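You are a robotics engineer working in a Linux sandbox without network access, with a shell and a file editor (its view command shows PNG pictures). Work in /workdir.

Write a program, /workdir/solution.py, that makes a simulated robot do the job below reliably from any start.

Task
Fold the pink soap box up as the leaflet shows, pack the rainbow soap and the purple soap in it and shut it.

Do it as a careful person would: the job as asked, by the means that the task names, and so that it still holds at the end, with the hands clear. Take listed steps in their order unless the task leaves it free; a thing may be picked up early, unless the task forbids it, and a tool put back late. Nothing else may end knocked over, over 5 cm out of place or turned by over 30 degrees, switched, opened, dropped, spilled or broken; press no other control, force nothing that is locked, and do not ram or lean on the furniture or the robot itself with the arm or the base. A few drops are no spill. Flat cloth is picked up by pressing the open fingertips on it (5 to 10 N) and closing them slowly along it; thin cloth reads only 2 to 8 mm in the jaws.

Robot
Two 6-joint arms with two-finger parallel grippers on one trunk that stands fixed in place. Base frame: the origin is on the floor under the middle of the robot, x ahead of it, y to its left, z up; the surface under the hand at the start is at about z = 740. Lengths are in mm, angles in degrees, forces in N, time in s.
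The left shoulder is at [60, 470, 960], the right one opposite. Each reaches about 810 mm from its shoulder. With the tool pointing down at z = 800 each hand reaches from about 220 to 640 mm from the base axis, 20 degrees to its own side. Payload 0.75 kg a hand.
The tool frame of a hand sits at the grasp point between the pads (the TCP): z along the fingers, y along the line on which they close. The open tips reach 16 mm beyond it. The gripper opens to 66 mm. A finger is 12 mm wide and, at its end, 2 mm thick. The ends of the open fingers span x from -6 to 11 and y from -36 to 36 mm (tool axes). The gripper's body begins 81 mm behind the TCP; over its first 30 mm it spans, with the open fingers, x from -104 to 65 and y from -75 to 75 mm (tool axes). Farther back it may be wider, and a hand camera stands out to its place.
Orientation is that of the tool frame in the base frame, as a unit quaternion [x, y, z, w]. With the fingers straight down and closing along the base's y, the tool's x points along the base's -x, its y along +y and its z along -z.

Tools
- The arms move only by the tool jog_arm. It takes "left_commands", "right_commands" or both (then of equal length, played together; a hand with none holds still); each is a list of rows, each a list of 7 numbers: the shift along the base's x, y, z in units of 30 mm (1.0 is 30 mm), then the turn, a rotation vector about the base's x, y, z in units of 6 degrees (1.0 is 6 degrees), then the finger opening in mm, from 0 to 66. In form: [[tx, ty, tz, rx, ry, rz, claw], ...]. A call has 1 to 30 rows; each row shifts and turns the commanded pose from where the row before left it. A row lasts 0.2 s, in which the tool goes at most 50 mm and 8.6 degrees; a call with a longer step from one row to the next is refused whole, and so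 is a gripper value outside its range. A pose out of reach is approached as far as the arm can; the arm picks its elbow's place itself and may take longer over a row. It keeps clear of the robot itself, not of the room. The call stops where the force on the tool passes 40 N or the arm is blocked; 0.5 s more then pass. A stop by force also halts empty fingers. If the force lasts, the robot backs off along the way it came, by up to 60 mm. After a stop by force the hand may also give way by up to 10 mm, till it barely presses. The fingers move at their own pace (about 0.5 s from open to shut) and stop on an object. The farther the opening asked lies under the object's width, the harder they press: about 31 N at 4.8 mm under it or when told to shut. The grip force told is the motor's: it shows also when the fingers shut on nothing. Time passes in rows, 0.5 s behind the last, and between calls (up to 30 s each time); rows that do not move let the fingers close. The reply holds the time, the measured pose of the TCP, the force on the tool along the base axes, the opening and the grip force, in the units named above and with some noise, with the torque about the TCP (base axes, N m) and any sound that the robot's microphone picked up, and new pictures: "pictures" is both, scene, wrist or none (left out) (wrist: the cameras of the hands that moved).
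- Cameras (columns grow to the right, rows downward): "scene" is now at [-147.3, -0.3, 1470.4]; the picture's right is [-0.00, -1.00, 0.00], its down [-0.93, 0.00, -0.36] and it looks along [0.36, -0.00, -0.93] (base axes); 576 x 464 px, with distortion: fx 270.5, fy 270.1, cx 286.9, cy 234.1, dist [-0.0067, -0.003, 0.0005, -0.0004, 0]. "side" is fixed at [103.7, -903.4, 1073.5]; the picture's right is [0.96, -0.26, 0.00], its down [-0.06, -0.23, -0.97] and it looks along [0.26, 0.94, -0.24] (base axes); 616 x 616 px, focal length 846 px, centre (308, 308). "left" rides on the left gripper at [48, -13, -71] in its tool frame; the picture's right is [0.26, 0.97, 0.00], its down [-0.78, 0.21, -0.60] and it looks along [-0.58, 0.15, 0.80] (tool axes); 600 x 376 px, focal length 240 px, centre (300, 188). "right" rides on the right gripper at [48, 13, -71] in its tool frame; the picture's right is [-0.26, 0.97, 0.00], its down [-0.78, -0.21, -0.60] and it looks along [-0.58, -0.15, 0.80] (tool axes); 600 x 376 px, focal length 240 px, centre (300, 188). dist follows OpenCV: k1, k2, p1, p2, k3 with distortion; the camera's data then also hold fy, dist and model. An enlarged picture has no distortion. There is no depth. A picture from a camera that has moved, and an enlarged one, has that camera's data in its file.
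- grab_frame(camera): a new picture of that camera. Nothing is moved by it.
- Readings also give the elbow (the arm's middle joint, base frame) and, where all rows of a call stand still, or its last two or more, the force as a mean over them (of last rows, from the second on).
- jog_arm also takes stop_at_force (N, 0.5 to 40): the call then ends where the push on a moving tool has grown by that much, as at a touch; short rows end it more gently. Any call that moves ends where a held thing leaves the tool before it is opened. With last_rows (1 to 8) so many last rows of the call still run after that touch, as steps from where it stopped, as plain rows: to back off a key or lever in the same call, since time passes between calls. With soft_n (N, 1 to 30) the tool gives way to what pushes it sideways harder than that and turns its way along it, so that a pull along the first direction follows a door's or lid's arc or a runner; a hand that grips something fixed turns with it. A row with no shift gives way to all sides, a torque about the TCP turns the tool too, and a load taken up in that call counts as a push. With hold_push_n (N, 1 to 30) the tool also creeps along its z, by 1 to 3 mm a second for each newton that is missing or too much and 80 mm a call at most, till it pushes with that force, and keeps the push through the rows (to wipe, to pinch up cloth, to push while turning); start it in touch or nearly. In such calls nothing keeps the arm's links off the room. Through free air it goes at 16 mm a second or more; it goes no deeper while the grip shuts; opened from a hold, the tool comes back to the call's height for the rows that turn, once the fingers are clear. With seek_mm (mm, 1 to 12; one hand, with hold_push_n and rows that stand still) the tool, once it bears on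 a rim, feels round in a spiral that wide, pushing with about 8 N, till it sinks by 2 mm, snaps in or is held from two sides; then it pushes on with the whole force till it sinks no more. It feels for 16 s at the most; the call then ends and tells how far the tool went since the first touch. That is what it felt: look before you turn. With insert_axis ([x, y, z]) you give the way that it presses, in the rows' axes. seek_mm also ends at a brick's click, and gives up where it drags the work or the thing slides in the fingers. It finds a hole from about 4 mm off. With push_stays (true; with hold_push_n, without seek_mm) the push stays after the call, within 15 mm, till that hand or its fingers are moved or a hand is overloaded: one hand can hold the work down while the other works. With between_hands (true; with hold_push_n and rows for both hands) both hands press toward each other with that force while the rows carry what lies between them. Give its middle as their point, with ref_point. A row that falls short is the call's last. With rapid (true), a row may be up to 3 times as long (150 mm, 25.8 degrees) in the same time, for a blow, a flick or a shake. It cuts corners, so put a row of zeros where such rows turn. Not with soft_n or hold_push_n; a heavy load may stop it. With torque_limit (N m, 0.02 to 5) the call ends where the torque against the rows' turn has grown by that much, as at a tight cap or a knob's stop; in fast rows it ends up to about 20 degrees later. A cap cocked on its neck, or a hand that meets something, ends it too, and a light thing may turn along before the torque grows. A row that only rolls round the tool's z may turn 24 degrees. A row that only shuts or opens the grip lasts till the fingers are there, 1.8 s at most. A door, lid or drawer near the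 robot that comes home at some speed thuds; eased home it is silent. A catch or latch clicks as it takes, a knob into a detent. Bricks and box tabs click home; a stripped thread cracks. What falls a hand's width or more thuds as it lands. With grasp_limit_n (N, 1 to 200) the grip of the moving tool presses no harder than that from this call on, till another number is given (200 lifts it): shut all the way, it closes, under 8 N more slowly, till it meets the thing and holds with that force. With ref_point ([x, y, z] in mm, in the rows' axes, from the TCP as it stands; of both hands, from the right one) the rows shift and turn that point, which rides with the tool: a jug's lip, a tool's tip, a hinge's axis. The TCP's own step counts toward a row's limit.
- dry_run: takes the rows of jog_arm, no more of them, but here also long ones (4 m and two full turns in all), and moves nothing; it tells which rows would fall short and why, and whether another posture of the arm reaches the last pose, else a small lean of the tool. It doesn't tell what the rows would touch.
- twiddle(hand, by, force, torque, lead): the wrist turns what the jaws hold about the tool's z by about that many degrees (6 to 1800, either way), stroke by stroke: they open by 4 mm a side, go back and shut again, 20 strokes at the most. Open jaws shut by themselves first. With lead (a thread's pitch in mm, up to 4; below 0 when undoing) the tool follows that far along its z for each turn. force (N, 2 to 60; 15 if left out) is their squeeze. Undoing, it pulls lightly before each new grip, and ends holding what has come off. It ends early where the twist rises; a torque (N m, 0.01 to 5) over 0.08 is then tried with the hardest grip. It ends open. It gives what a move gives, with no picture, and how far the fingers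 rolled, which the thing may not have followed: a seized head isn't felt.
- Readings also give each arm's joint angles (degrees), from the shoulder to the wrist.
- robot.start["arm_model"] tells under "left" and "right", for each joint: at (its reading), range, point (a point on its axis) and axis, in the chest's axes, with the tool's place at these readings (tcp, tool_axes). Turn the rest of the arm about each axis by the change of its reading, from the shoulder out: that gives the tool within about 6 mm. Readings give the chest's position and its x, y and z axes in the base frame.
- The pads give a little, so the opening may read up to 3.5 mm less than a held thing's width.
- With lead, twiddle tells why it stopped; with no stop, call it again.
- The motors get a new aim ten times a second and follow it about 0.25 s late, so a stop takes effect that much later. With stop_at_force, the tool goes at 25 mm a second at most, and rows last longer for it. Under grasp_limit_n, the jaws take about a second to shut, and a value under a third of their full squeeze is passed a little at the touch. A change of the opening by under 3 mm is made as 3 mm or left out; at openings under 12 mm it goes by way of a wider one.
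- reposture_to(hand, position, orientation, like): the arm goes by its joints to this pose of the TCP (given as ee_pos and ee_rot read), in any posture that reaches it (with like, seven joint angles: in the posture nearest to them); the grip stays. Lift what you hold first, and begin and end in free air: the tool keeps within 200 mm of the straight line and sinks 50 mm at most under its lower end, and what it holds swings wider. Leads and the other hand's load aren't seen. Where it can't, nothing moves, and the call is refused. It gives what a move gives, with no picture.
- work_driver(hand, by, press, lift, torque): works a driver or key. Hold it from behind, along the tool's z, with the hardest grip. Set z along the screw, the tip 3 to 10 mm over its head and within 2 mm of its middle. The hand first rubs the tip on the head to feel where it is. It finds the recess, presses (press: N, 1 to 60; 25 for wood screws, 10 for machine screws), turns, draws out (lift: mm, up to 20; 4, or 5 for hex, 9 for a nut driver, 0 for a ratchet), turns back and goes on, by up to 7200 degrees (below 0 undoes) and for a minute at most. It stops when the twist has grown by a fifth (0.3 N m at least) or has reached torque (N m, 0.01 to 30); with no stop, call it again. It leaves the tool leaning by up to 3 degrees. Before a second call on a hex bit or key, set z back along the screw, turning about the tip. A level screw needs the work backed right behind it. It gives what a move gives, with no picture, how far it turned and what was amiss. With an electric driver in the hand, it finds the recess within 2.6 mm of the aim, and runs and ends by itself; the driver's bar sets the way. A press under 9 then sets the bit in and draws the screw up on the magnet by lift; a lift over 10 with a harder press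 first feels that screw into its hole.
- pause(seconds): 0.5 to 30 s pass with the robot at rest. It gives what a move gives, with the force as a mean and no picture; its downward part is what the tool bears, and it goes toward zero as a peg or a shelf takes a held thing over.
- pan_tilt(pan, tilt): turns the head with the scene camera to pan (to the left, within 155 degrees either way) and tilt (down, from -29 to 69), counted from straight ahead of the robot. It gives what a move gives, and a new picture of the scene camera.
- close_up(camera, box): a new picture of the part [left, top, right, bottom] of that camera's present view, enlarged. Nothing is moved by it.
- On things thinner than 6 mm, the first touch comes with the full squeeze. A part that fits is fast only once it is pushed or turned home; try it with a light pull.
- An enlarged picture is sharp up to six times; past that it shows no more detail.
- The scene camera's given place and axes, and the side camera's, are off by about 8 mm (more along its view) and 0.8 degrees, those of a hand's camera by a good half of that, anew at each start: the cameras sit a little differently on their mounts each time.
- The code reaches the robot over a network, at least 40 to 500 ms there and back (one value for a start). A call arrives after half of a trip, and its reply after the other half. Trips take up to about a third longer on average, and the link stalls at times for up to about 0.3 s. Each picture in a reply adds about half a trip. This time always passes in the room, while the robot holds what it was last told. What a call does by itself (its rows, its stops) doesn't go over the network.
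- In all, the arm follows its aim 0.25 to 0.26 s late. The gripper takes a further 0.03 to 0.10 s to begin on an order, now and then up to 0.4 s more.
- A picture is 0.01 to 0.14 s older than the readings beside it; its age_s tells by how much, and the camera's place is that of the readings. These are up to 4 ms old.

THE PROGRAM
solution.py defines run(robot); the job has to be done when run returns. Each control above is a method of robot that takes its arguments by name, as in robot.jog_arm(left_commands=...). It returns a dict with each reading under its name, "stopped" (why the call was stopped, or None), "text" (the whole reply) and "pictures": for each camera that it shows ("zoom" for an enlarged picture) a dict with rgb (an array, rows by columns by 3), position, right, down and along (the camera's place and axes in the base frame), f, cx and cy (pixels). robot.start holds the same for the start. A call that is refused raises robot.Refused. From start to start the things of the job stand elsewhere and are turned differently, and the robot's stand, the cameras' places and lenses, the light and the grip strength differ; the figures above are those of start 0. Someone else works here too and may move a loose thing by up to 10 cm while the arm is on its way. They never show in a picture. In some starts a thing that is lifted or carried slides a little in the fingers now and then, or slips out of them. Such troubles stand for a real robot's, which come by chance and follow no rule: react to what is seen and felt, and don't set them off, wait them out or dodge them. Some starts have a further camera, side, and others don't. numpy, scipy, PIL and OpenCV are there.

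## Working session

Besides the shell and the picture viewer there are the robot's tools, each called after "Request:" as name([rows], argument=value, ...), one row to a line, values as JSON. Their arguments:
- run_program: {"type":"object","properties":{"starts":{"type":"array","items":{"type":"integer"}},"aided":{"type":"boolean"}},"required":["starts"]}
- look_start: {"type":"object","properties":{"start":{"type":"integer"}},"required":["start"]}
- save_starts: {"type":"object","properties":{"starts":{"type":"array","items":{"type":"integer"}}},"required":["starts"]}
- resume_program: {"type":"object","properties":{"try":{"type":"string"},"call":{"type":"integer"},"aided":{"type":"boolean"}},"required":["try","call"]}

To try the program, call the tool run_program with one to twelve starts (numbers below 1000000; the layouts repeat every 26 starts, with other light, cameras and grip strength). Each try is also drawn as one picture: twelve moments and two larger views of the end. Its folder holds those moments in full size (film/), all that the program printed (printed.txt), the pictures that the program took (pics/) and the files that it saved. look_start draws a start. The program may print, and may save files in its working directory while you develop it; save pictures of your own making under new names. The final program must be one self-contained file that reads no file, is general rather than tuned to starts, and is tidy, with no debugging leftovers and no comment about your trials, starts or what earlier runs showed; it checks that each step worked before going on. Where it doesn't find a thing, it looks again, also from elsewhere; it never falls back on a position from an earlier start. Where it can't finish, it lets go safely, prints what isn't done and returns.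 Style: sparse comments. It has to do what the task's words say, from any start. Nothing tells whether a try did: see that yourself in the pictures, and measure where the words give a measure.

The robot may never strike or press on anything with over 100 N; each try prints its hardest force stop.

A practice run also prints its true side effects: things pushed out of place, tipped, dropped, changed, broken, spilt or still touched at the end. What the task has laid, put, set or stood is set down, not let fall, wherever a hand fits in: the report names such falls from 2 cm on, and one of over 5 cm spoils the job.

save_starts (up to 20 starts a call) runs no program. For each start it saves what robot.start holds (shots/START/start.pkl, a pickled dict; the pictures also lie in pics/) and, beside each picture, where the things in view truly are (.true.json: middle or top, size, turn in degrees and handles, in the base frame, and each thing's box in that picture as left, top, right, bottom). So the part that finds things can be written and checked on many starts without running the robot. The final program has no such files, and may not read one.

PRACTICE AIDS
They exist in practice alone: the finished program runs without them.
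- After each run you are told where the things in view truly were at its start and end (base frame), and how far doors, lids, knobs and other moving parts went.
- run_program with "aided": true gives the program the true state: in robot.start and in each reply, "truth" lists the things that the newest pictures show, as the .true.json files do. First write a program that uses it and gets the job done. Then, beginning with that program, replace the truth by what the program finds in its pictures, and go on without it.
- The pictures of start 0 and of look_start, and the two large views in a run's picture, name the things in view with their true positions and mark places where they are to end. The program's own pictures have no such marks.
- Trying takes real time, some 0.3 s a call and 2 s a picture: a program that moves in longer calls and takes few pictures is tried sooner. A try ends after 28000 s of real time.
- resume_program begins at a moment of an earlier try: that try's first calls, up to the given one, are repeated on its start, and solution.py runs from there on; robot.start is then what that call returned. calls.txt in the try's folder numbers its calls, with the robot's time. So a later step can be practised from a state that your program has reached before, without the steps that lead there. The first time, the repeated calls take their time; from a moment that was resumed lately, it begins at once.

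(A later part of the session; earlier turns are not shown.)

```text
truly, at the end (base frame, mm): pink soap box middle [376.0, 43.0, 741.0], turned -4.0 degrees; rainbow soap middle [341.0, 51.0, 755.0], turned -94.0 degrees; pink soap box inside top [376.0, 45.0, 743.0], turned -4.0 degrees; purple soap middle [409.0, 43.0, 755.0], turned -94.0 degrees; soap board middle [415.0, -189.0, 743.0], turned -73.0 degrees; soap box leaflet middle [713.0, 278.0, 873.0], turned -83.0 degrees; pink soap box back wall middle [380.0, 96.0, 760.0], turned to 86.3 degrees (shut 90.0, open 0.0); pink soap box left back ear middle [314.0, 96.0, 759.0], turned to 89.2 degrees (shut 90.0, open 0.0); pink soap box right back ear middle [445.0, 87.0, 759.0], turned to 89.2 degrees (shut 90.0, open 0.0)
truly, parts that move: pink soap box left front ear turns from 90 (shut) to 0 (open) degrees: 0 at the start, -13 to 144.7 on the way, 89.4 at the end; pink soap box inner wall turns from 90 (shut) to 0 (open) degrees: -0 at the start, -0 to 106.6 on the way, 95.5 at the end; pink soap box wall top turns from 90 (shut) to 0 (open) degrees: -0 at the start, -0 to 113.3 on the way, 83.3 at the end; pink soap box back wall turns from 90 (shut) to 0 (open) degrees: -0 at the start, -10.7 to 90.7 on the way, 86.3 at the end; pink soap box front wall turns from 90 (shut) to 0 (open) degrees: -0 at the start, -0.1 to 91.7 on the way, 89.2 at the end; pink soap box left back ear turns from 90 (shut) to 0 (open) degrees: 0 at the start, -12.9 to 143 on the way, 89.2 at the end; pink soap box lid turns from 90 (shut) to 0 (open) degrees: -0 at the start, -0.3 to 97.2 on the way, 97.2 at the end; pink soap box left side turns from 90 (shut) to 0 (open) degrees: 0 at the start, 0 to 140.3 on the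 way, 90 at the end

start 268: the program ran to its end; ended at 1460 s after 642 calls; force stops 0; side effects: none; picture: runs/100_start268/film.png
truly, at the start (base frame, mm): pink soap box middle [351.0, 97.0, 741.0], turned -118.0 degrees; rainbow soap middle [343.0, -281.0, 758.0], turned -29.0 degrees; pink soap box inside top [353.0, 96.0, 743.0], turned -118.0 degrees; purple soap middle [395.0, -200.0, 758.0], turned -36.0 degrees; soap board middle [369.0, -241.0, 743.0], turned -33.0 degrees; pink soap box front wall middle [290.0, 130.0, 741.0], turned to -0.0 degrees (shut 90.0, open 0.0); pink soap box back wall middle [413.0, 65.0, 741.0], turned to -0.0 degrees (shut 90.0, open 0.0); pink soap box wall top middle [271.0, 140.0, 741.0], turned to -0.0 degrees (shut 90.0, open 0.0); pink soap box right side middle [303.0, 5.0, 741.0], turned to 0.0 degrees (shut 90.0, open 0.0); pink soap box inner wall middle [252.0, 149.0, 741.0], turned to -0.0 degrees (shut 90.0, open 0.0); pink soap box left side middle [400.0, 190.0, 741.0], turned to 0.0 degrees (shut 90.0, open 0.0); pink soap box right front ear middle [241.0, 37.0, 741.0], turned to -0.0 degrees (shut 90.0, open 0.0); pink soap box right back ear middle [364.0, -27.0, 741.0], turned to 0.0 degrees (shut 90.0, open 0.0); pink soap box left front ear middle [338.0, 222.0, 741.0], turned to 0.0 degrees (shut 90.0, open 0.0); pink soap box left back ear middle [461.0, 158.0, 741.0], turned to 0.0 degrees (shut 90.0, open 0.0); pink soap box lid middle [470.0, 35.0, 741.0], turned to -0.0 degrees (shut 90.0, open 0.0)
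truly, at the end (base frame, mm): pink soap box middle [390.0, 58.0, 741.0], turned -7.0 degrees; rainbow soap middle [357.0, 68.0, 755.0], turned -96.0 degrees; pink soap box inside top [390.0, 60.0, 743.0], turned -7.0 degrees; purple soap middle [422.0, 57.0, 755.0], turned -96.0 degrees; soap board middle [369.0, -240.0, 743.0], turned -33.0 degrees; pink soap box left back ear middle [331.0, 114.0, 759.0], turned to 89.2 degrees (shut 90.0, open 0.0); pink soap box back wall middle [396.0, 110.0, 760.0], turned to 86.3 degrees (shut 90.0, open 0.0); pink soap box right back ear middle [461.0, 98.0, 759.0], turned to 89.2 degrees (shut 90.0, open 0.0)
truly, parts that move: pink soap box front wall turns from 90 (shut) to 0 (open) degrees: -0 at the start, -0.1 to 91.6 on the way, 89.2 at the end; pink soap box back wall turns from 90 (shut) to 0 (open) degrees: -0 at the start, -0.4 to 91 on the way, 86.3 at the end; pink soap box wall top turns from 90 (shut) to 0 (open) degrees: -0 at the start, -0.5 to 121.5 on the way, 86.9 at the end; pink soap box right side turns from 90 (shut) to 0 (open) degrees: 0 at the start, 0 to 140.3 on the way, 90 at the end; pink soap box inner wall turns from 90 (shut) to 0 (open) degrees: -0 at the start, -0.8 to 107.3 on the way, 92.7 at the end; pink soap box left side turns from 90 (shut) to 0 (open) degrees: 0 at the start, 0 to 138.7 on the way, 90 at the end; pink soap box right front ear turns from 90 (shut) to 0 (open) degrees: -0 at the start, -12.9 to 142 on the way, 89.4 at the end; pink soap box right back ear turns from 90 (shut) to 0 (open) degrees: 0 at the start, -12.8 to 143.1 on the way, 89.2 at the end

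start 272: the program ran to its end; ended at 1110 s after 565 calls; force stops 0; side effects: none; picture: runs/100_start272/film.png
truly, at the start (base frame, mm): pink soap box middle [365.0, 243.0, 741.0], turned 172.0 degrees; rainbow soap middle [546.0, -178.0, 758.0], turned 67.0 degrees; pink soap box inside top [365.0, 241.0, 743.0], turned 172.0 degrees; purple soap middle [460.0, -134.0, 758.0], turned 60.0 degrees; pink soap box back wall middle [355.0, 174.0, 741.0], turned to -0.0 degrees (shut 90.0, open 0.0); pink soap box left side middle [469.0, 228.0, 741.0], turned to 0.0 degrees (shut 90.0, open 0.0); pink soap box front wall middle [375.0, 312.0, 741.0], turned to -0.0 degrees (shut 90.0, open 0.0); pink soap box left back ear middle [459.0, 160.0, 741.0], turned to 0.0 degrees (shut 90.0, open 0.0); pink soap box wall top middle [378.0, 333.0, 741.0], turned to -0.0 degrees (shut 90.0, open 0.0); pink soap box left front ear middle [479.0, 297.0, 741.0], turned to 0.0 degrees (shut 90.0, open 0.0); pink soap box lid middle [346.0, 110.0, 741.0], turned to -0.0 degrees (shut 90.0, open 0.0); pink soap box inner wall middle [381.0, 354.0, 741.0], turned to -0.0 degrees (shut 90.0, open 0.0); pink soap box right side middle [262.0, 258.0, 741.0], turned to 0.0 degrees (shut 90.0, open 0.0); pink soap box left lid wing middle [439.0, 94.0, 741.0], turned to 0.0 degrees (shut 90.0, open 0.0); pink soap box right back ear middle [252.0, 190.0, 741.0], turned to 0.0 degrees (shut 90.0, open 0.0); pink soap box lid flap middle [337.0, 50.0, 741.0], turned to 0.0 degrees (shut 90.0, open 0.0)
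truly, at the end (base frame, mm): pink soap box middle [398.0, 47.0, 741.0], turned -3.0 degrees; rainbow soap middle [364.0, 53.0, 755.0], turned 87.0 degrees; pink soap box inside top [398.0, 49.0, 743.0], turned -3.0 degrees; purple soap middle [431.0, 44.0, 755.0], turned 87.0 degrees; soap board middle [503.0, -156.0, 743.0], turned 63.0 degrees; pink soap box left back ear middle [335.0, 99.0, 759.0], turned to 89.6 degrees (shut 90.0, open 0.0); pink soap box back wall middle [401.0, 100.0, 760.0], turned to 86.4 degrees (shut 90.0, open 0.0); pink soap box right back ear middle [467.0, 92.0, 759.0], turned to 90.1 degrees (shut 90.0, open 0.0)
truly, parts that move: pink soap box back wall turns from 90 (shut) to 0 (open) degrees: -0 at the start, -0.2 to 90.8 on the way, 86.4 at the end; pink soap box left side turns from 90 (shut) to 0 (open) degrees: 0 at the start, -0.1 to 135.8 on the way, 89.9 at the end; pink soap box front wall turns from 90 (shut) to 0 (open) degrees: -0 at the start, -0.1 to 92.9 on the way, 89.2 at the end; pink soap box left back ear turns from 90 (shut) to 0 (open) degrees: 0 at the start, -3.3 to 141.8 on the way, 89.6 at the end; pink soap box wall top turns from 90 (shut) to 0 (open) degrees: -0 at the start, -0 to 108.7 on the way, 80.8 at the end; pink soap box left front ear turns from 90 (shut) to 0 (open) degrees: 0 at the start, -3.4 to 142.4 on the way, 89.4 at the end; pink soap box lid turns from 90 (shut) to 0 (open) degrees: -0 at the start, -0.2 to 97.2 on the way, 97.2 at the end; pink soap box inner wall turns from 90 (shut) to 0 (open) degrees: -0 at the start, -0 to 108.9 on the way, 97.9 at the end

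start 274: the program ran to its end; ended at 355 s after 128 calls; force stops 0; side effects: none; picture: runs/100_start274/film.png
truly, at the start (base frame, mm): pink soap box middle [398.0, 52.0, 741.0], turned -71.0 degrees; rainbow soap middle [341.0, -308.0, 758.0], turned -55.0 degrees; pink soap box inside top [400.0, 52.0, 743.0], turned -71.0 degrees; purple soap middle [423.0, -259.0, 758.0], turned -62.0 degrees; soap board middle [382.0, -284.0, 743.0], turned -59.0 degrees; pink soap box front wall middle [332.0, 29.0, 741.0], turned to -0.0 degrees (shut 90.0, open 0.0); pink soap box wall top middle [312.0, 22.0, 741.0], turned to -0.0 degrees (shut 90.0, open 0.0); pink soap box inner wall middle [292.0, 15.0, 741.0], turned to -0.0 degrees (shut 90.0, open 0.0); pink soap box left front ear middle [297.0, 127.0, 741.0], turned to 0.0 degrees (shut 90.0, open 0.0); pink soap box left side middle [364.0, 151.0, 741.0], turned to 0.0 degrees (shut 90.0, open 0.0); pink soap box back wall middle [464.0, 75.0, 741.0], turned to -0.0 degrees (shut 90.0, open 0.0); pink soap box right front ear middle [366.0, -70.0, 741.0], turned to 0.0 degrees (shut 90.0, open 0.0); pink soap box left back ear middle [429.0, 173.0, 741.0], turned to 0.0 degrees (shut 90.0, open 0.0); pink soap box right side middle [432.0, -47.0, 741.0], turned to 0.0 degrees (shut 90.0, open 0.0); pink soap box right back ear middle [497.0, -24.0, 741.0], turned to 0.0 degrees (shut 90.0, open 0.0); pink soap box lid middle [525.0, 96.0, 741.0], turned to -0.0 degrees (shut 90.0, open 0.0)
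truly, at the end (base frame, mm): pink soap box middle [225.0, 84.0, 742.0], turned -90.0 degrees; rainbow soap middle [341.0, -308.0, 758.0], turned -55.0 degrees; pink soap box inside top [227.0, 84.0, 743.0], turned -90.0 degrees; purple soap middle [423.0, -259.0, 758.0], turned -62.0 degrees; soap board middle [382.0, -284.0, 743.0], turned -59.0 degrees; pink soap box left lid wing middle [362.0, 179.0, 742.0], turned to 0.1 degrees (shut 90.0, open 0.0); pink soap box left back ear middle [294.0, 188.0, 742.0], turned to 0.4 degrees (shut 90.0, open 0.0); pink soap box left side middle [225.0, 188.0, 742.0], turned to -0.1 degrees (shut 90.0, open 0.0); pink soap box left front ear middle [155.0, 188.0, 742.0], turned to 0.1 degrees (shut 90.0, open 0.0); pink soap box lid middle [359.0, 84.0, 742.0], turned to 0.0 degrees (shut 90.0, open 0.0); pink soap box lid flap middle [420.0, 84.0, 742.0], turned to 0.1 degrees (shut 90.0, open 0.0)
truly, parts that move: pink soap box front wall turns from 90 (shut) to 0 (open) degrees: -0 at the start, -0 to 0.1 on the way, 0.1 at the end; pink soap box wall top turns from 90 (shut) to 0 (open) degrees: -0 at the start, -0 to -0 on the way, -0 at the end; pink soap box inner wall turns from 90 (shut) to 0 (open) degrees: -0 at the start, -0 to -0 on the way, -0 at the end; pink soap box left front ear turns from 90 (shut) to 0 (open) degrees: 0 at the start, 0 to 0.1 on the way, 0.1 at the end; pink soap box left side turns from 90 (shut) to 0 (open) degrees: 0 at the start, -0.2 to 0.3 on the way, -0.1 at the end; pink soap box back wall turns from 90 (shut) to 0 (open) degrees: -0 at the start, -0.2 to 0.2 on the way, -0 at the end; pink soap box right front ear turns from 90 (shut) to 0 (open) degrees: 0 at the start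, 0 to 0 on the way, 0 at the end; pink soap box left back ear turns from 90 (shut) to 0 (open) degrees: 0 at the start, 0 to 0.4 on the way, 0.4 at the end
EXC ['measuring']

start 276: the program ran to its end; ended at 1309 s after 623 calls; force stops 1, the hardest at 40 N; side effects: none; picture: runs/100_start276/film.png
truly, at the start (base frame, mm): pink soap box middle [304.0, 155.0, 741.0], turned 6.0 degrees; rainbow soap middle [359.0, -67.0, 758.0], turned -122.0 degrees; pink soap box inside top [304.0, 156.0, 743.0], turned 6.0 degrees; purple soap middle [437.0, -124.0, 758.0], turned -129.0 degrees; pink soap box right back ear middle [400.0, 234.0, 741.0], turned to 0.0 degrees (shut 90.0, open 0.0); pink soap box right side middle [408.0, 166.0, 741.0], turned to 0.0 degrees (shut 90.0, open 0.0); pink soap box back wall middle [297.0, 224.0, 741.0], turned to -0.0 degrees (shut 90.0, open 0.0); pink soap box right lid wing middle [384.0, 300.0, 741.0], turned to 0.0 degrees (shut 90.0, open 0.0); pink soap box lid middle [290.0, 288.0, 741.0], turned to -0.0 degrees (shut 90.0, open 0.0); pink soap box right front ear middle [415.0, 96.0, 741.0], turned to 0.0 degrees (shut 90.0, open 0.0); pink soap box front wall middle [311.0, 85.0, 741.0], turned to -0.0 degrees (shut 90.0, open 0.0); pink soap box lid flap middle [283.0, 348.0, 741.0], turned to 0.0 degrees (shut 90.0, open 0.0); pink soap box wall top middle [314.0, 64.0, 741.0], turned to -0.0 degrees (shut 90.0, open 0.0); pink soap box left back ear middle [193.0, 212.0, 741.0], turned to 0.0 degrees (shut 90.0, open 0.0); pink soap box inner wall middle [316.0, 43.0, 741.0], turned to -0.0 degrees (shut 90.0, open 0.0); pink soap box left side middle [200.0, 144.0, 741.0],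 turned to 0.0 degrees (shut 90.0, open 0.0)
truly, at the end (base frame, mm): pink soap box middle [334.0, 98.0, 741.0], turned -7.0 degrees; rainbow soap middle [301.0, 114.0, 755.0], turned -95.0 degrees; pink soap box inside top [334.0, 100.0, 743.0], turned -7.0 degrees; purple soap middle [367.0, 89.0, 755.0], turned -97.0 degrees; pink soap box back wall middle [340.0, 151.0, 760.0], turned to 86.2 degrees (shut 90.0, open 0.0); pink soap box right back ear middle [405.0, 139.0, 759.0], turned to 89.2 degrees (shut 90.0, open 0.0); pink soap box left back ear middle [274.0, 154.0, 759.0], turned to 89.2 degrees (shut 90.0, open 0.0); pink soap box lid middle [335.0, 106.0, 775.0], turned to 97.0 degrees (shut 90.0, open 0.0); pink soap box right lid wing middle [416.0, 94.0, 762.0], turned to 91.6 degrees (shut 90.0, open 0.0); pink soap box left lid wing middle [255.0, 114.0, 762.0], turned to 96.5 degrees (shut 90.0, open 0.0); pink soap box right side middle [420.0, 88.0, 760.0], turned to 89.9 degrees (shut 90.0, open 0.0); soap board middle [398.0, -96.0, 743.0], turned -126.0 degrees; pink soap box left side middle [248.0, 109.0, 760.0], turned to 89.9 degrees (shut 90.0, open 0.0)
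truly, parts that move: pink soap box right back ear turns from 90 (shut) to 0 (open) degrees: 0 at the start, -0.3 to 143.6 on the way, 89.2 at the end; pink soap box right side turns from 90 (shut) to 0 (open) degrees: 0 at the start, 0 to 134.3 on the way, 89.9 at the end; pink soap box back wall turns from 90 (shut) to 0 (open) degrees: -0 at the start, -0.1 to 90.7 on the way, 86.2 at the end; pink soap box right lid wing turns from 90 (shut) to 0 (open) degrees: 0 at the start, 0 to 163.4 on the way, 91.6 at the end; pink soap box lid turns from 90 (shut) to 0 (open) degrees: -0 at the start, -0.2 to 97 on the way, 97 at the end; pink soap box right front ear turns from 90 (shut) to 0 (open) degrees: 0 at the start, -0.4 to 145.1 on the way, 89.4 at the end; pink soap box front wall turns from 90 (shut) to 0 (open) degrees: -0 at the start, -0.2 to 92.7 on the way, 89.1 at the end; pink soap box lid flap turns from 90 (shut) to 0 (open) degrees: 0 at the start, 0 to 103.2 on the way, 82 at the end

start 279: the program ran to its end; ended at 1122 s after 561 calls; force stops 0; side effects: none; picture: runs/100_start279/film.png
truly, at the start (base frame, mm): pink soap box middle [388.0, 100.0, 741.0], turned -58.0 degrees; rainbow soap middle [413.0, -279.0, 758.0], turned -84.0 degrees; pink soap box inside top [389.0, 101.0, 743.0], turned -58.0 degrees; purple soap middle [509.0, -276.0, 758.0], turned -91.0 degrees; pink soap box front wall middle [329.0, 63.0, 741.0], turned to -0.0 degrees (shut 90.0, open 0.0); pink soap box wall top middle [310.0, 51.0, 741.0], turned to -0.0 degrees (shut 90.0, open 0.0); pink soap box inner wall middle [293.0, 40.0, 741.0], turned to -0.0 degrees (shut 90.0, open 0.0); pink soap box right front ear middle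 [384.0, -26.0, 741.0], turned to 0.0 degrees (shut 90.0, open 0.0); pink soap box right side middle [443.0, 11.0, 741.0], turned to 0.0 degrees (shut 90.0, open 0.0); pink soap box left front ear middle [273.0, 151.0, 741.0], turned to 0.0 degrees (shut 90.0, open 0.0); pink soap box back wall middle [447.0, 137.0, 741.0], turned to -0.0 degrees (shut 90.0, open 0.0); pink soap box left side middle [332.0, 188.0, 741.0], turned to 0.0 degrees (shut 90.0, open 0.0); soap board middle [461.0, -278.0, 743.0], turned -88.0 degrees; pink soap box right back ear middle [501.0, 48.0, 741.0], turned to 0.0 degrees (shut 90.0, open 0.0); pink soap box left back ear middle [391.0, 225.0, 741.0], turned to 0.0 degrees (shut 90.0, open 0.0); pink soap box lid middle [501.0, 171.0, 741.0], turned to -0.0 degrees (shut 90.0, open 0.0)
truly, at the end (base frame, mm): pink soap box middle [402.0, 12.0, 741.0], turned 4.0 degrees; rainbow soap middle [366.0, 12.0, 755.0], turned -85.0 degrees; pink soap box inside top [401.0, 14.0, 743.0], turned 4.0 degrees; purple soap middle [433.0, 15.0, 755.0], turned -87.0 degrees; soap board middle [461.0, -277.0, 743.0], turned -88.0 degrees
truly, parts that move: pink soap box front wall turns from 90 (shut) to 0 (open) degrees: -0 at the start, -0.2 to 91.4 on the way, 89.2 at the end; pink soap box wall top turns from 90 (shut) to 0 (open) degrees: -0 at the start, -0 to 108.5 on the way, 82 at the end; pink soap box inner wall turns from 90 (shut) to 0 (open) degrees: -0 at the start, -0.3 to 109.1 on the way, 96.8 at the end; pink soap box right front ear turns from 90 (shut) to 0 (open) degrees: 0 at the start, -10.4 to 142.7 on the way, 89.4 at the end; pink soap box right side turns from 90 (shut) to 0 (open) degrees: 0 at the start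, 0 to 139.1 on the way, 90 at the end; pink soap box left front ear turns from 90 (shut) to 0 (open) degrees: 0 at the start, -11.6 to 143.3 on the way, 89.4 at the end; pink soap box back wall turns from 90 (shut) to 0 (open) degrees: -0 at the start, -0.1 to 90.7 on the way, 86.3 at the end; pink soap box left side turns from 90 (shut) to 0 (open) degrees: 0 at the start, 0 to 139.7 on the way, 90 at the end

start 281: the program ran to its end; ended at 1228 s after 606 calls; force stops 0; side effects: none; picture: runs/100_start281/film.png
truly, at the start (base frame, mm): pink soap box middle [389.0, 66.0, 741.0], turned -114.0 degrees; rainbow soap middle [428.0, -242.0, 758.0], turned -8.0 degrees; pink soap box inside top [390.0, 65.0, 743.0], turned -114.0 degrees; purple soap middle [447.0, -148.0, 758.0], turned -15.0 degrees; soap board middle [437.0, -195.0, 743.0], turned -12.0 degrees; pink soap box front wall middle [325.0, 94.0, 741.0], turned to -0.0 degrees (shut 90.0, open 0.0); pink soap box wall top middle [305.0, 103.0, 741.0], turned to -0.0 degrees (shut 90.0, open 0.0); pink soap box right back ear middle [409.0, -58.0, 741.0], turned to 0.0 degrees (shut 90.0, open 0.0); pink soap box inner wall middle [286.0, 111.0, 741.0], turned to -0.0 degrees (shut 90.0, open 0.0); pink soap box right lid wing middle [475.0, -77.0, 741.0], turned to 0.0 degrees (shut 90.0, open 0.0); pink soap box left front ear middle [367.0, 190.0, 741.0], turned to 0.0 degrees (shut 90.0, open 0.0); pink soap box right side middle [346.0, -30.0, 741.0], turned to 0.0 degrees (shut 90.0, open 0.0); pink soap box left side middle [431.0, 161.0, 741.0], turned to 0.0 degrees (shut 90.0, open 0.0); pink soap box right front ear middle [282.0, -1.0, 741.0], turned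 to 0.0 degrees (shut 90.0, open 0.0); pink soap box back wall middle [452.0, 37.0, 741.0], turned to -0.0 degrees (shut 90.0, open 0.0); pink soap box left back ear middle [494.0, 133.0, 741.0], turned to 0.0 degrees (shut 90.0, open 0.0)
truly, at the end (base frame, mm): pink soap box middle [384.0, 44.0, 741.0], turned -2.0 degrees; rainbow soap middle [349.0, 50.0, 755.0], turned -92.0 degrees; pink soap box inside top [384.0, 46.0, 743.0], turned -2.0 degrees; purple soap middle [420.0, 41.0, 755.0], turned 88.0 degrees; soap board middle [437.0, -195.0, 743.0], turned -12.0 degrees; pink soap box back wall middle [386.0, 97.0, 760.0], turned to 86.3 degrees (shut 90.0, open 0.0); pink soap box left back ear middle [320.0, 95.0, 759.0], turned to 89.5 degrees (shut 90.0, open 0.0); pink soap box right back ear middle [451.0, 90.0, 759.0], turned to 89.8 degrees (shut 90.0, open 0.0)
truly, parts that move: pink soap box front wall turns from 90 (shut) to 0 (open) degrees: -0 at the start, -0.1 to 91.6 on the way, 89.2 at the end; pink soap box wall top turns from 90 (shut) to 0 (open) degrees: -0 at the start, -0.1 to 120.3 on the way, 88 at the end; pink soap box right back ear turns from 90 (shut) to 0 (open) degrees: 0 at the start, -13.3 to 144.4 on the way, 89.8 at the end; pink soap box inner wall turns from 90 (shut) to 0 (open) degrees: -0 at the start, -0.9 to 105.3 on the way, 92.2 at the end; pink soap box right lid wing turns from 90 (shut) to 0 (open) degrees: 0 at the start, -0.1 to 168.7 on the way, 93.9 at the end; pink soap box left front ear turns from 90 (shut) to 0 (open) degrees: 0 at the start, -13.1 to 144.3 on the way, 89.4 at the end; pink soap box right side turns from 90 (shut) to 0 (open) degrees: 0 at the start, 0 to 140.5 on the way,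 89.9 at the end; pink soap box left side turns from 90 (shut) to 0 (open) degrees: 0 at the start, -0.2 to 140.4 on the way, 89.9 at the end

start 283: the program ran to its end; ended at 1202 s after 573 calls; force stops 0; side effects: none; picture: runs/100_start283/film.png
truly, at the start (base frame, mm): pink soap box middle [348.0, 167.0, 741.0], turned 152.0 degrees; rainbow soap middle [318.0, -181.0, 758.0], turned -90.0 degrees; pink soap box inside top [348.0, 166.0, 743.0], turned 152.0 degrees; purple soap middle [414.0, -188.0, 758.0], turned -97.0 degrees; pink soap box front wall middle [381.0, 229.0, 741.0], turned to -0.0 degrees (shut 90.0, open 0.0); pink soap box wall top middle [391.0, 248.0, 741.0], turned to -0.0 degrees (shut 90.0, open 0.0); pink soap box left side middle [441.0, 118.0, 741.0], turned to 0.0 degrees (shut 90.0, open 0.0); pink soap box back wall middle [316.0, 105.0, 741.0], turned to -0.0 degrees (shut 90.0, open 0.0); pink soap box left front ear middle [474.0, 180.0, 741.0], turned to 0.0 degrees (shut 90.0, open 0.0); pink soap box inner wall middle [401.0, 266.0, 741.0], turned to -0.0 degrees (shut 90.0, open 0.0); pink soap box left back ear middle [408.0, 57.0, 741.0], turned to 0.0 degrees (shut 90.0, open 0.0); pink soap box right side middle [256.0, 216.0, 741.0], turned to 0.0 degrees (shut 90.0, open 0.0); pink soap box right front ear middle [289.0, 278.0, 741.0], turned to 0.0 degrees (shut 90.0, open 0.0); pink soap box lid middle [286.0, 48.0, 741.0], turned to -0.0 degrees (shut 90.0, open 0.0); pink soap box right back ear middle [224.0, 155.0, 741.0], turned to 0.0 degrees (shut 90.0, open 0.0); soap board middle [366.0, -184.0, 743.0], turned -94.0 degrees
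truly, at the end (base frame, mm): pink soap box middle [384.0, 55.0, 741.0], turned -3.0 degrees; rainbow soap middle [346.0, 52.0, 755.0], turned -93.0 degrees; pink soap box inside top [384.0, 57.0, 743.0], turned -3.0 degrees; purple soap middle [414.0, 55.0, 755.0], turned -93.0 degrees; soap board middle [366.0, -184.0, 743.0], turned -94.0 degrees; pink soap box back wall middle [387.0, 108.0, 760.0], turned to 86.3 degrees (shut 90.0, open 0.0); pink soap box left back ear middle [321.0, 107.0, 759.0], turned to 89.2 degrees (shut 90.0, open 0.0); pink soap box right back ear middle [453.0, 101.0, 759.0], turned to 89.2 degrees (shut 90.0, open 0.0)
truly, parts that move: pink soap box front wall turns from 90 (shut) to 0 (open) degrees: -0 at the start, -0.1 to 92.4 on the way, 89.2 at the end; pink soap box wall top turns from 90 (shut) to 0 (open) degrees: -0 at the start, -0 to 113.6 on the way, 82.2 at the end; pink soap box left side turns from 90 (shut) to 0 (open) degrees: 0 at the start, -0.1 to 137.9 on the way, 90 at the end; pink soap box back wall turns from 90 (shut) to 0 (open) degrees: -0 at the start, -0.1 to 90.8 on the way, 86.3 at the end; pink soap box left front ear turns from 90 (shut) to 0 (open) degrees: 0 at the start, -7.9 to 140.4 on the way, 89.4 at the end; pink soap box inner wall turns from 90 (shut) to 0 (open) degrees: -0 at the start, -1.4 to 108.6 on the way, 96.6 at the end; pink soap box left back ear turns from 90 (shut) to 0 (open) degrees: 0 at the start, -7.9 to 142 on the way, 89.2 at the end; pink soap box right side turns from 90 (shut) to 0 (open) degrees: 0 at the start, 0 to 141.4 on the way, 90 at the end

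start 284: the program ran to its end; ended at 1294 s after 619 calls; force stops 1, the hardest at 45 N; side effects: none; picture: runs/100_start284/film.png
truly, at the start (base frame, mm): pink soap box middle [353.0, 101.0, 741.0], turned -32.0 degrees; rainbow soap middle [419.0, -136.0, 758.0], turned -115.0 degrees; pink soap box inside top [354.0, 103.0, 743.0], turned -32.0 degrees; purple soap middle [502.0, -183.0, 758.0], turned -122.0 degrees; soap board middle [460.0, -160.0, 743.0], turned -119.0 degrees; pink soap box inner wall middle [294.0, 6.0, 741.0], turned to 0.0 degrees (shut 90.0, open 0.0); pink soap box right front ear middle [404.0, -14.0, 741.0], turned to 0.0 degrees (shut 90.0, open 0.0); pink soap box wall top middle [305.0, 24.0, 741.0], turned to -0.0 degrees (shut 90.0, open 0.0); pink soap box left front ear middle [228.0, 97.0, 741.0], turned to -0.0 degrees (shut 90.0, open 0.0); pink soap box front wall middle [316.0, 42.0, 741.0], turned to -0.0 degrees (shut 90.0, open 0.0); pink soap box left side middle [265.0, 157.0, 741.0], turned to 0.0 degrees (shut 90.0, open 0.0); pink soap box left back ear middle [302.0, 215.0, 741.0], turned to 0.0 degrees (shut 90.0, open 0.0); pink soap box back wall middle [390.0, 160.0, 741.0], turned to -0.0 degrees (shut 90.0, open 0.0); pink soap box right side middle [442.0, 46.0, 741.0], turned to 0.0 degrees (shut 90.0, open 0.0); pink soap box left lid wing middle [346.0, 267.0, 741.0], turned to 0.0 degrees (shut 90.0, open 0.0); pink soap box lid middle [425.0, 215.0, 741.0], turned to -0.0 degrees (shut 90.0, open 0.0)
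truly, at the end (base frame, mm): pink soap box middle [382.0, 47.0, 741.0], turned -3.0 degrees; rainbow soap middle [349.0, 49.0, 755.0], turned -94.0 degrees; pink soap box inside top [382.0, 48.0, 743.0], turned -3.0 degrees; purple soap middle [417.0, 48.0, 755.0], turned -93.0 degrees; soap board middle [460.0, -160.0, 743.0], turned -119.0 degrees; pink soap box back wall middle [385.0, 99.0, 760.0], turned to 86.3 degrees (shut 90.0, open 0.0); pink soap box left back ear middle [319.0, 99.0, 759.0], turned to 89.2 degrees (shut 90.0, open 0.0); pink soap box right back ear middle [450.0, 92.0, 759.0], turned to 89.2 degrees (shut 90.0, open 0.0)
truly, parts that move: pink soap box inner wall turns from 90 (shut) to 0 (open) degrees: 0 at the start, -6.9 to 108.9 on the way, 95.9 at the end; pink soap box right front ear turns from 90 (shut) to 0 (open) degrees: 0 at the start, -4.5 to 142.7 on the way, 89.4 at the end; pink soap box wall top turns from 90 (shut) to 0 (open) degrees: -0 at the start, -0 to 116.4 on the way, 84.3 at the end; pink soap box left front ear turns from 90 (shut) to 0 (open) degrees: -0 at the start, -10.7 to 142.9 on the way, 89.4 at the end; pink soap box front wall turns from 90 (shut) to 0 (open) degrees: -0 at the start, -0.1 to 89.9 on the way, 89.3 at the end; pink soap box left side turns from 90 (shut) to 0 (open) degrees: 0 at the start, -0.1 to 139.3 on the way, 90 at the end; pink soap box left back ear turns from 90 (shut) to 0 (open) degrees: 0 at the start, -10.7 to 142.8 on the way, 89.2 at the end; pink soap box back wall turns from 90 (shut) to 0 (open) degrees: -0 at the start, -0.7 to 91 on the way, 86.3 at the end
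```

```bash
cd /workdir && grep "TROUBLE\|REACH\|STOP\|ODD" runs/100_start*/log.txt | cut -c1-230; echo; cut -c1-220 runs/100_start274/log.txt | head -120
```

```text
runs/100_start259/log.txt:#311 STOP stopped in row 4 (left hand): the force on the tool passed its limit at 48 N (the readings True
runs/100_start259/log.txt:#312 TROUBLE stopped in row 4 (left hand): the force on the tool passed its limit at 48 N (the readings are from after the stop); the commanded pose is now the measured one |  {IW:1.9 WT:63.8 FW:90.7 LFE:
runs/100_start259/log.txt:#365 STOP stopped in row 2 (left hand): the held thing left the tool; the commanded pose is now the  True
runs/100_start259/log.txt:#367 STOP stopped in row 1 (right hand): the force on the tool passed its limit at 42 N (the reading True
runs/100_start259/log.txt:#367 TROUBLE stopped in row 1 (right hand): the force on the tool passed its limit at 42 N (the readings are from after the stop); the commanded pose is now the measured one |  {IW:45.5 RFE:89.5}
runs/100_start259/log.txt:#413 STOP stopped in row 2 (left hand): the held thing left the tool; the commanded pose is now the  True
runs/100_start259/log.txt:#420 STOP stopped in row 2 (left hand): the held thing left the tool; the commanded pose is now the  True
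runs/100_start259/log.txt:#426 STOP stopped in row 2 (left hand): the held thing left the tool; the commanded pose is now the  True
runs/100_start261/log.txt:#328 STOP stopped in row 1 (left hand): the held thing left the tool; the commanded pose is now the  True
runs/100_start261/log.txt:#525 TROUBLE the rainbow soap doesn't lie right in the box | 
runs/100_start263/log.txt:#300 STOP stopped in row 3 (left hand): the held thing left the tool; the commanded pose is now the  True
runs/100_start265/log.txt:#297 STOP stopped in row 2 (left hand): the held thing left the tool; the commanded pose is now the  True
runs/100_start265/log.txt:#302 STOP stopped in row 2 (left hand): the held thing left the tool; the commanded pose is now the  True
runs/100_start265/log.txt:#303 STOP stopped in row 2 (left hand): the held thing left the tool; the commanded pose is now the  True
runs/100_start265/log.txt:#307 STOP stopped in row 2 (left hand): the held thing left the tool; the commanded pose is now the  True
runs/100_start268/log.txt:#326 STOP stopped in row 2 (left hand): the held thing left the tool; the commanded pose is now the  True
runs/100_start268/log.txt:#333 STOP stopped in row 2 (left hand): the held thing left the tool; the commanded pose is now the  True
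runs/100_start268/log.txt:#601 TROUBLE the lid doesn't stay shut | 
runs/100_start268/log.txt:#621 TROUBLE the lid doesn't stay shut | 
runs/100_start272/log.txt:#310 STOP stopped in row 3 (left hand): the held thing left the tool; the commanded pose is now the  True
runs/100_start272/log.txt:#314 STOP stopped in row 2 (left hand): the held thing left the tool; the commanded pose is now the  True
runs/100_start272/log.txt:#319 STOP stopped in row 2 (left hand): the held thing left the tool; the commanded pose is now the  True
runs/100_start274/log.txt:#68 TROUBLE the box isn't where it was expected | 
runs/100_start274/log.txt:#79 TROUBLE the box isn't where it was expected | 
runs/100_start274/log.txt:#90 TROUBLE the box isn't where it was expected | 
runs/100_start274/log.txt:#101 TROUBLE the box isn't where it was expected | 
runs/100_start274/log.txt:#112 TROUBLE the box isn't where it was expected | 
runs/100_start274/log.txt:#123 TROUBLE the box isn't where it was expected | 
runs/100_start276/log.txt:#302 STOP stopped in row 2 (left hand): the held thing left the tool; the commanded pose is now the  True
runs/100_start276/log.txt:#307 STOP stopped in row 1 (left hand): the held thing left the tool; the commanded pose is now the  True
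runs/100_start276/log.txt:#312 STOP stopped in row 1 (left hand): the held thing left the tool; the commanded pose is now the  True
runs/100_start276/log.txt:#457 STOP stopped in row 6 (right hand): the force on the tool passed its limit at 40 N (the reading True
runs/100_start276/log.txt:#457 TROUBLE stopped in row 6 (right hand): the force on the tool passed its limit at 40 N (the readings are from after the stop); the commanded pose is now the measured one |  {RLW:23.8} at [467.  81.  6
runs/100_start279/log.txt:#312 STOP stopped in row 1 (left hand): the held thing left the tool; the commanded pose is now the  True
runs/100_start281/log.txt:#344 STOP stopped in row 2 (left hand): the held thing left the tool; the commanded pose is now the  True
runs/100_start283/log.txt:#314 STOP stopped in row 3 (left hand): the held thing left the tool; the commanded pose is now the  True
runs/100_start283/log.txt:#319 STOP stopped in row 2 (left hand): the held thing left the tool; the commanded pose is now the  True
runs/100_start284/log.txt:#312 STOP stopped in row 4 (left hand): the force on the tool passed its limit at 45 N (the readings True
runs/100_start284/log.txt:#313 TROUBLE stopped in row 4 (left hand): the force on the tool passed its limit at 45 N (the readings are from after the stop); the commanded pose is now the measured one |  {IW:-0.20 WT:110 FW:47.5 LFE
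runs/100_start284/log.txt:#365 STOP stopped in row 2 (left hand): the held thing left the tool; the commanded pose is now the  True

#4 find_box 1.2 [396 51.0 -72.0]
#4 soap rainbow soap 11 [ 345.3 -311.2  767. ] -55.0
#4 soap purple soap 7 [ 425.2 -261.   767. ] 118
#4 survey err [ 1.1 -1.4  0.1] at [398.  52. -71.   0.]
#7 shot left 240 [ 3.   3.5 -2. ] [141.9 142.8 137.2]
#9 shot left 196 [-16.6   1.7  -9.1] [176.  176.2 170. ]
#11 shot left 184 [-17.5  -1.7  -8.6] [132.7 133.  127.5]
#13 shot left 209 [-5.4  5.6 -8.1] [157.3 157.8 152.1]
#15 shot left 207 [  1.8 -10.8   7.2] [129.6 130.4 123.5]
#17 shot left 224 [ -0.2 -12.3   6.4] [167.9 166.2 161.2]
#20 shot left 285 [-24.7  -9.8  -5.3] [144.8 145.5 139.8]
#23 shot left 198 [ 2.7  3.1 -2.3] [145.1 146.  138.7]
#27 shot right 183 [-0.7 -6.8 -4.2] [137.5 136.8 130.6]
#29 shot right 217 [-10.2  -6.5 -11.2] [143.6 143.  136. ]
#31 shot right 194 [-14.7   0.1  -7.3] [132.9 132.6 126.5]
#33 shot right 183 [-5.  -8.8 -8.4] [143.5 143.  136.3]
#35 shot right 200 [-0.9  2.3 -0.3] [137.7 137.3 131.7]
#37 shot right 201 [ 0.5 -1.2 -0.6] [131.8 131.6 125.5]
#39 shot right 191 [-1.6 -3.3 -3.9] [144.2 143.9 137.9]
#40 calib 15 61.7 [397.8  51.2 740. ] -70.9 [[-1.6 -0.3  0.7  3.9 -0.6 -1.6  0.  -0.1 -0.1 -0.  -0.1 -0.   0.   0.1  0.5 -1.4 -1.3 -0.4 -0.1  0. ] [-0.7 -0.9  0.8  2.6 -0.7  0.3 -0.  -0.1 -0.2 -0.1 -0.1 -0.  -0.  -0.  -2
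#42 find_box 1.2 [396 51.0 -70.9]
#42 soap rainbow soap 11 [ 343.9 -310.7  767. ] -55.0
#42 soap purple soap 8 [ 423.7 -260.1  767. ] 118
#42 survey err [-0.1 -0.8  0.1]
#42 == ready t 99.3 real 144
#42 plan left side here 1.2 there [ 360.   160.  -150.9] 0.74 0.45
#42 slide [[[0 0]] 20] [[398 51.2 -70.9] [360 -20.0 -70.9]] 5
#44 locate left [[149 1.00] [149 1.00]] [0.8 0.2] {}  |  err [ 0.6 -0.6 -0.1]
#47 dragged [[10.5  7.2  1.6]]
#51 find_box 1.2 [366 -18.0 -68.1]
#51 soap rainbow soap 11 [ 343.5 -310.   767. ] -53.0
#51 soap purple soap 7 [ 423.7 -260.1  767. ] 118
#51 survey err [ 0.2 -0.6  0.5] at [369. -16. -70.   0.]
#51 plan left side here 1.1 there [ 360.   160.  -149.5] 0.67 0.36
#51 slide [[[-104 -62] [92 140]] 20] [[369 -16.6 -69.5] [360 160 -150]] 11
#54 locate left [[171 0.89] [171 0.89]] [-0.2 -0.3] {}  |  err [ 0.  -0.9  0.2]
#58 dragged [[-13.5 -13.7  -3. ] [ 4.8 -6.6  0.5]]
#63 find_box 0.58 [309 84.0 50.2]
#63 soap rainbow soap 11 [ 343.5 -310.   767. ] -53.0
#63 soap purple soap 8 [ 423.7 -260.1  767. ] 118
#63 survey err [ 82.2   0.9 138.1] at [225.  84. -90.   0.]
#63 plan right side here 0.70 there [340.   60.   48.1] 0.60 0.14
#63 slide [[[0 0]] 20] [[307 84.9 48.1] [340 60.0 48.1]] 3
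#65 locate right [[15 0.35] [14 0.36]] [0. 0.] {}  |  err [ 82.2   0.9 138.1]
#67 locate right [[9 0.24] [13 0.26]] [0. 0.] {}  |  err [ 82.2   0.9 138.1]
#68 TROUBLE the box isn't where it was expected | 
#74 find_box 0.58 [309 84.0 48.1]
#74 soap rainbow soap 11 [ 343.5 -310.   767. ] -53.0
#74 soap purple soap 8 [ 423.7 -260.1  767. ] 118
#74 survey err [ 82.4   0.5 136.5]
#74 plan right side here 0.73 there [340.   80.   46.5] 0.62 0.14
#74 slide [[[0 0]] 20] [[307 84.5 46.5] [340 80.0 46.5]] 3
#76 locate left [[7 0.20] [12 0.19]] [0. 0.] {}  |  err [ 82.4   0.5 136.5]
#78 locate left [[9 0.20] [7 0.21]] [0. 0.] {}  |  err [ 82.4   0.5 136.5]
#79 TROUBLE the box isn't where it was expected | 
#85 find_box 0.58 [312 84.0 49.5]
#85 soap rainbow soap 11 [ 343.5 -310.   767. ] -53.0
#85 soap purple soap 8 [ 423.7 -260.1  767. ] 118
#85 survey err [ 82.2   0.9 137.1]
#85 plan right side here 0.72 there [340.   80.   47.1] 0.62 0.14
#85 slide [[[0 0]] 20] [[307 84.9 47.1] [340 80.0 47.1]] 3
#87 locate left [[8 0.19] [11 0.17]] [0. 0.] {}  |  err [ 82.2   0.9 137.1]
#89 locate left [[8 0.20] [9 0.20]] [0. 0.] {}  |  err [ 82.2   0.9 137.1]
#90 TROUBLE the box isn't where it was expected | 
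#96 find_box 0.58 [309 84.0 47.1]
#96 soap rainbow soap 11 [ 343.5 -310.   767. ] -53.0
#96 soap purple soap 8 [ 423.7 -260.1  767. ] 118
#96 survey err [ 82.6   1.4 133.8]
#96 plan right side here 0.80 there [340.  160.   33.8] 0.65 0.33
#96 slide [[[0 0]] 20] [[308 85.4 43.8] [380 160 43.8]] 6
#98 locate left [[7 0.14] [10 0.19]] [0. 0.] {}  |  err [ 82.6   1.4 133.8]
#100 locate left [[9 0.19] [10 0.22]] [0. 0.] {}  |  err [ 82.6   1.4 133.8]
#101 TROUBLE the box isn't where it was expected | 
#107 find_box 0.58 [309 84.0 46.8]
#107 soap rainbow soap 11 [ 343.5 -310.   767. ] -53.0
#107 soap purple soap 8 [ 423.7 -260.1  767. ] 118
#107 survey err [ 82.8   1.3 134.1]
#107 plan right side here 0.79 there [340.  160.   34.1] 0.66 0.33
#107 slide [[[0 0]] 20] [[308 85.3 44.1] [380 160 44.1]] 6
#109 locate left [[6 0.16] [9 0.19]] [0. 0.] {}  |  err [ 82.8   1.3 134.1]
#111 locate left [[9 0.19] [10 0.22]] [0. 0.] {}  |  err [ 82.8   1.3 134.1]
#112 TROUBLE the box isn't where it was expected | 
#118 find_box 0.58 [312 84.0 47.1]
#118 soap rainbow soap 11 [ 343.5 -310.   767. ] -53.0
#118 soap purple soap 8 [ 423.7 -260.1  767. ] 118
#118 survey err [ 82.3   0.8 136.1]
#118 plan right side here 0.74 there [340.   80.   46.1] 0.63 0.14
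#118 slide [[[0 0]] 20] [[307 84.8 46.1] [340 80.0 46.1]] 3
#120 locate left [[9 0.21] [12 0.18]] [0. 0.] {}  |  err [ 82.3   0.8 136.1]
#122 locate left [[8 0.19] [9 0.19]] [0. 0.] {}  |  err [ 82.3   0.8 136.1]
#123 TROUBLE the box isn't where it was expected | 
#128 final
#128 Traceback (most recent call last):
  File "solution.py", line 2105, in run
    experiment(job)
    ~~~~~~~~~~^^^^^
  File "solution.py", line 2116, in experiment
    job.work()
    ~~~~~~~~^^
  File "solution.py", line 1994, in work
    self.assemble()
    ~~~~~~~~~~~~~^^
  File "solution.py", line 1986, in assemble
    self.done.append(self.persist(lambda: self.advance(stages)).name)
                     ~~~~~~~~~~~~^^^^^^^^^^^^^^^^^^^^^^^^^^^^^^
  File "solution.py", line 1961, in persist
    raise Failed(str(trouble)) from None
<run_path>.Failed: the box isn't where it was expected

#128 end t 355 real 626
```

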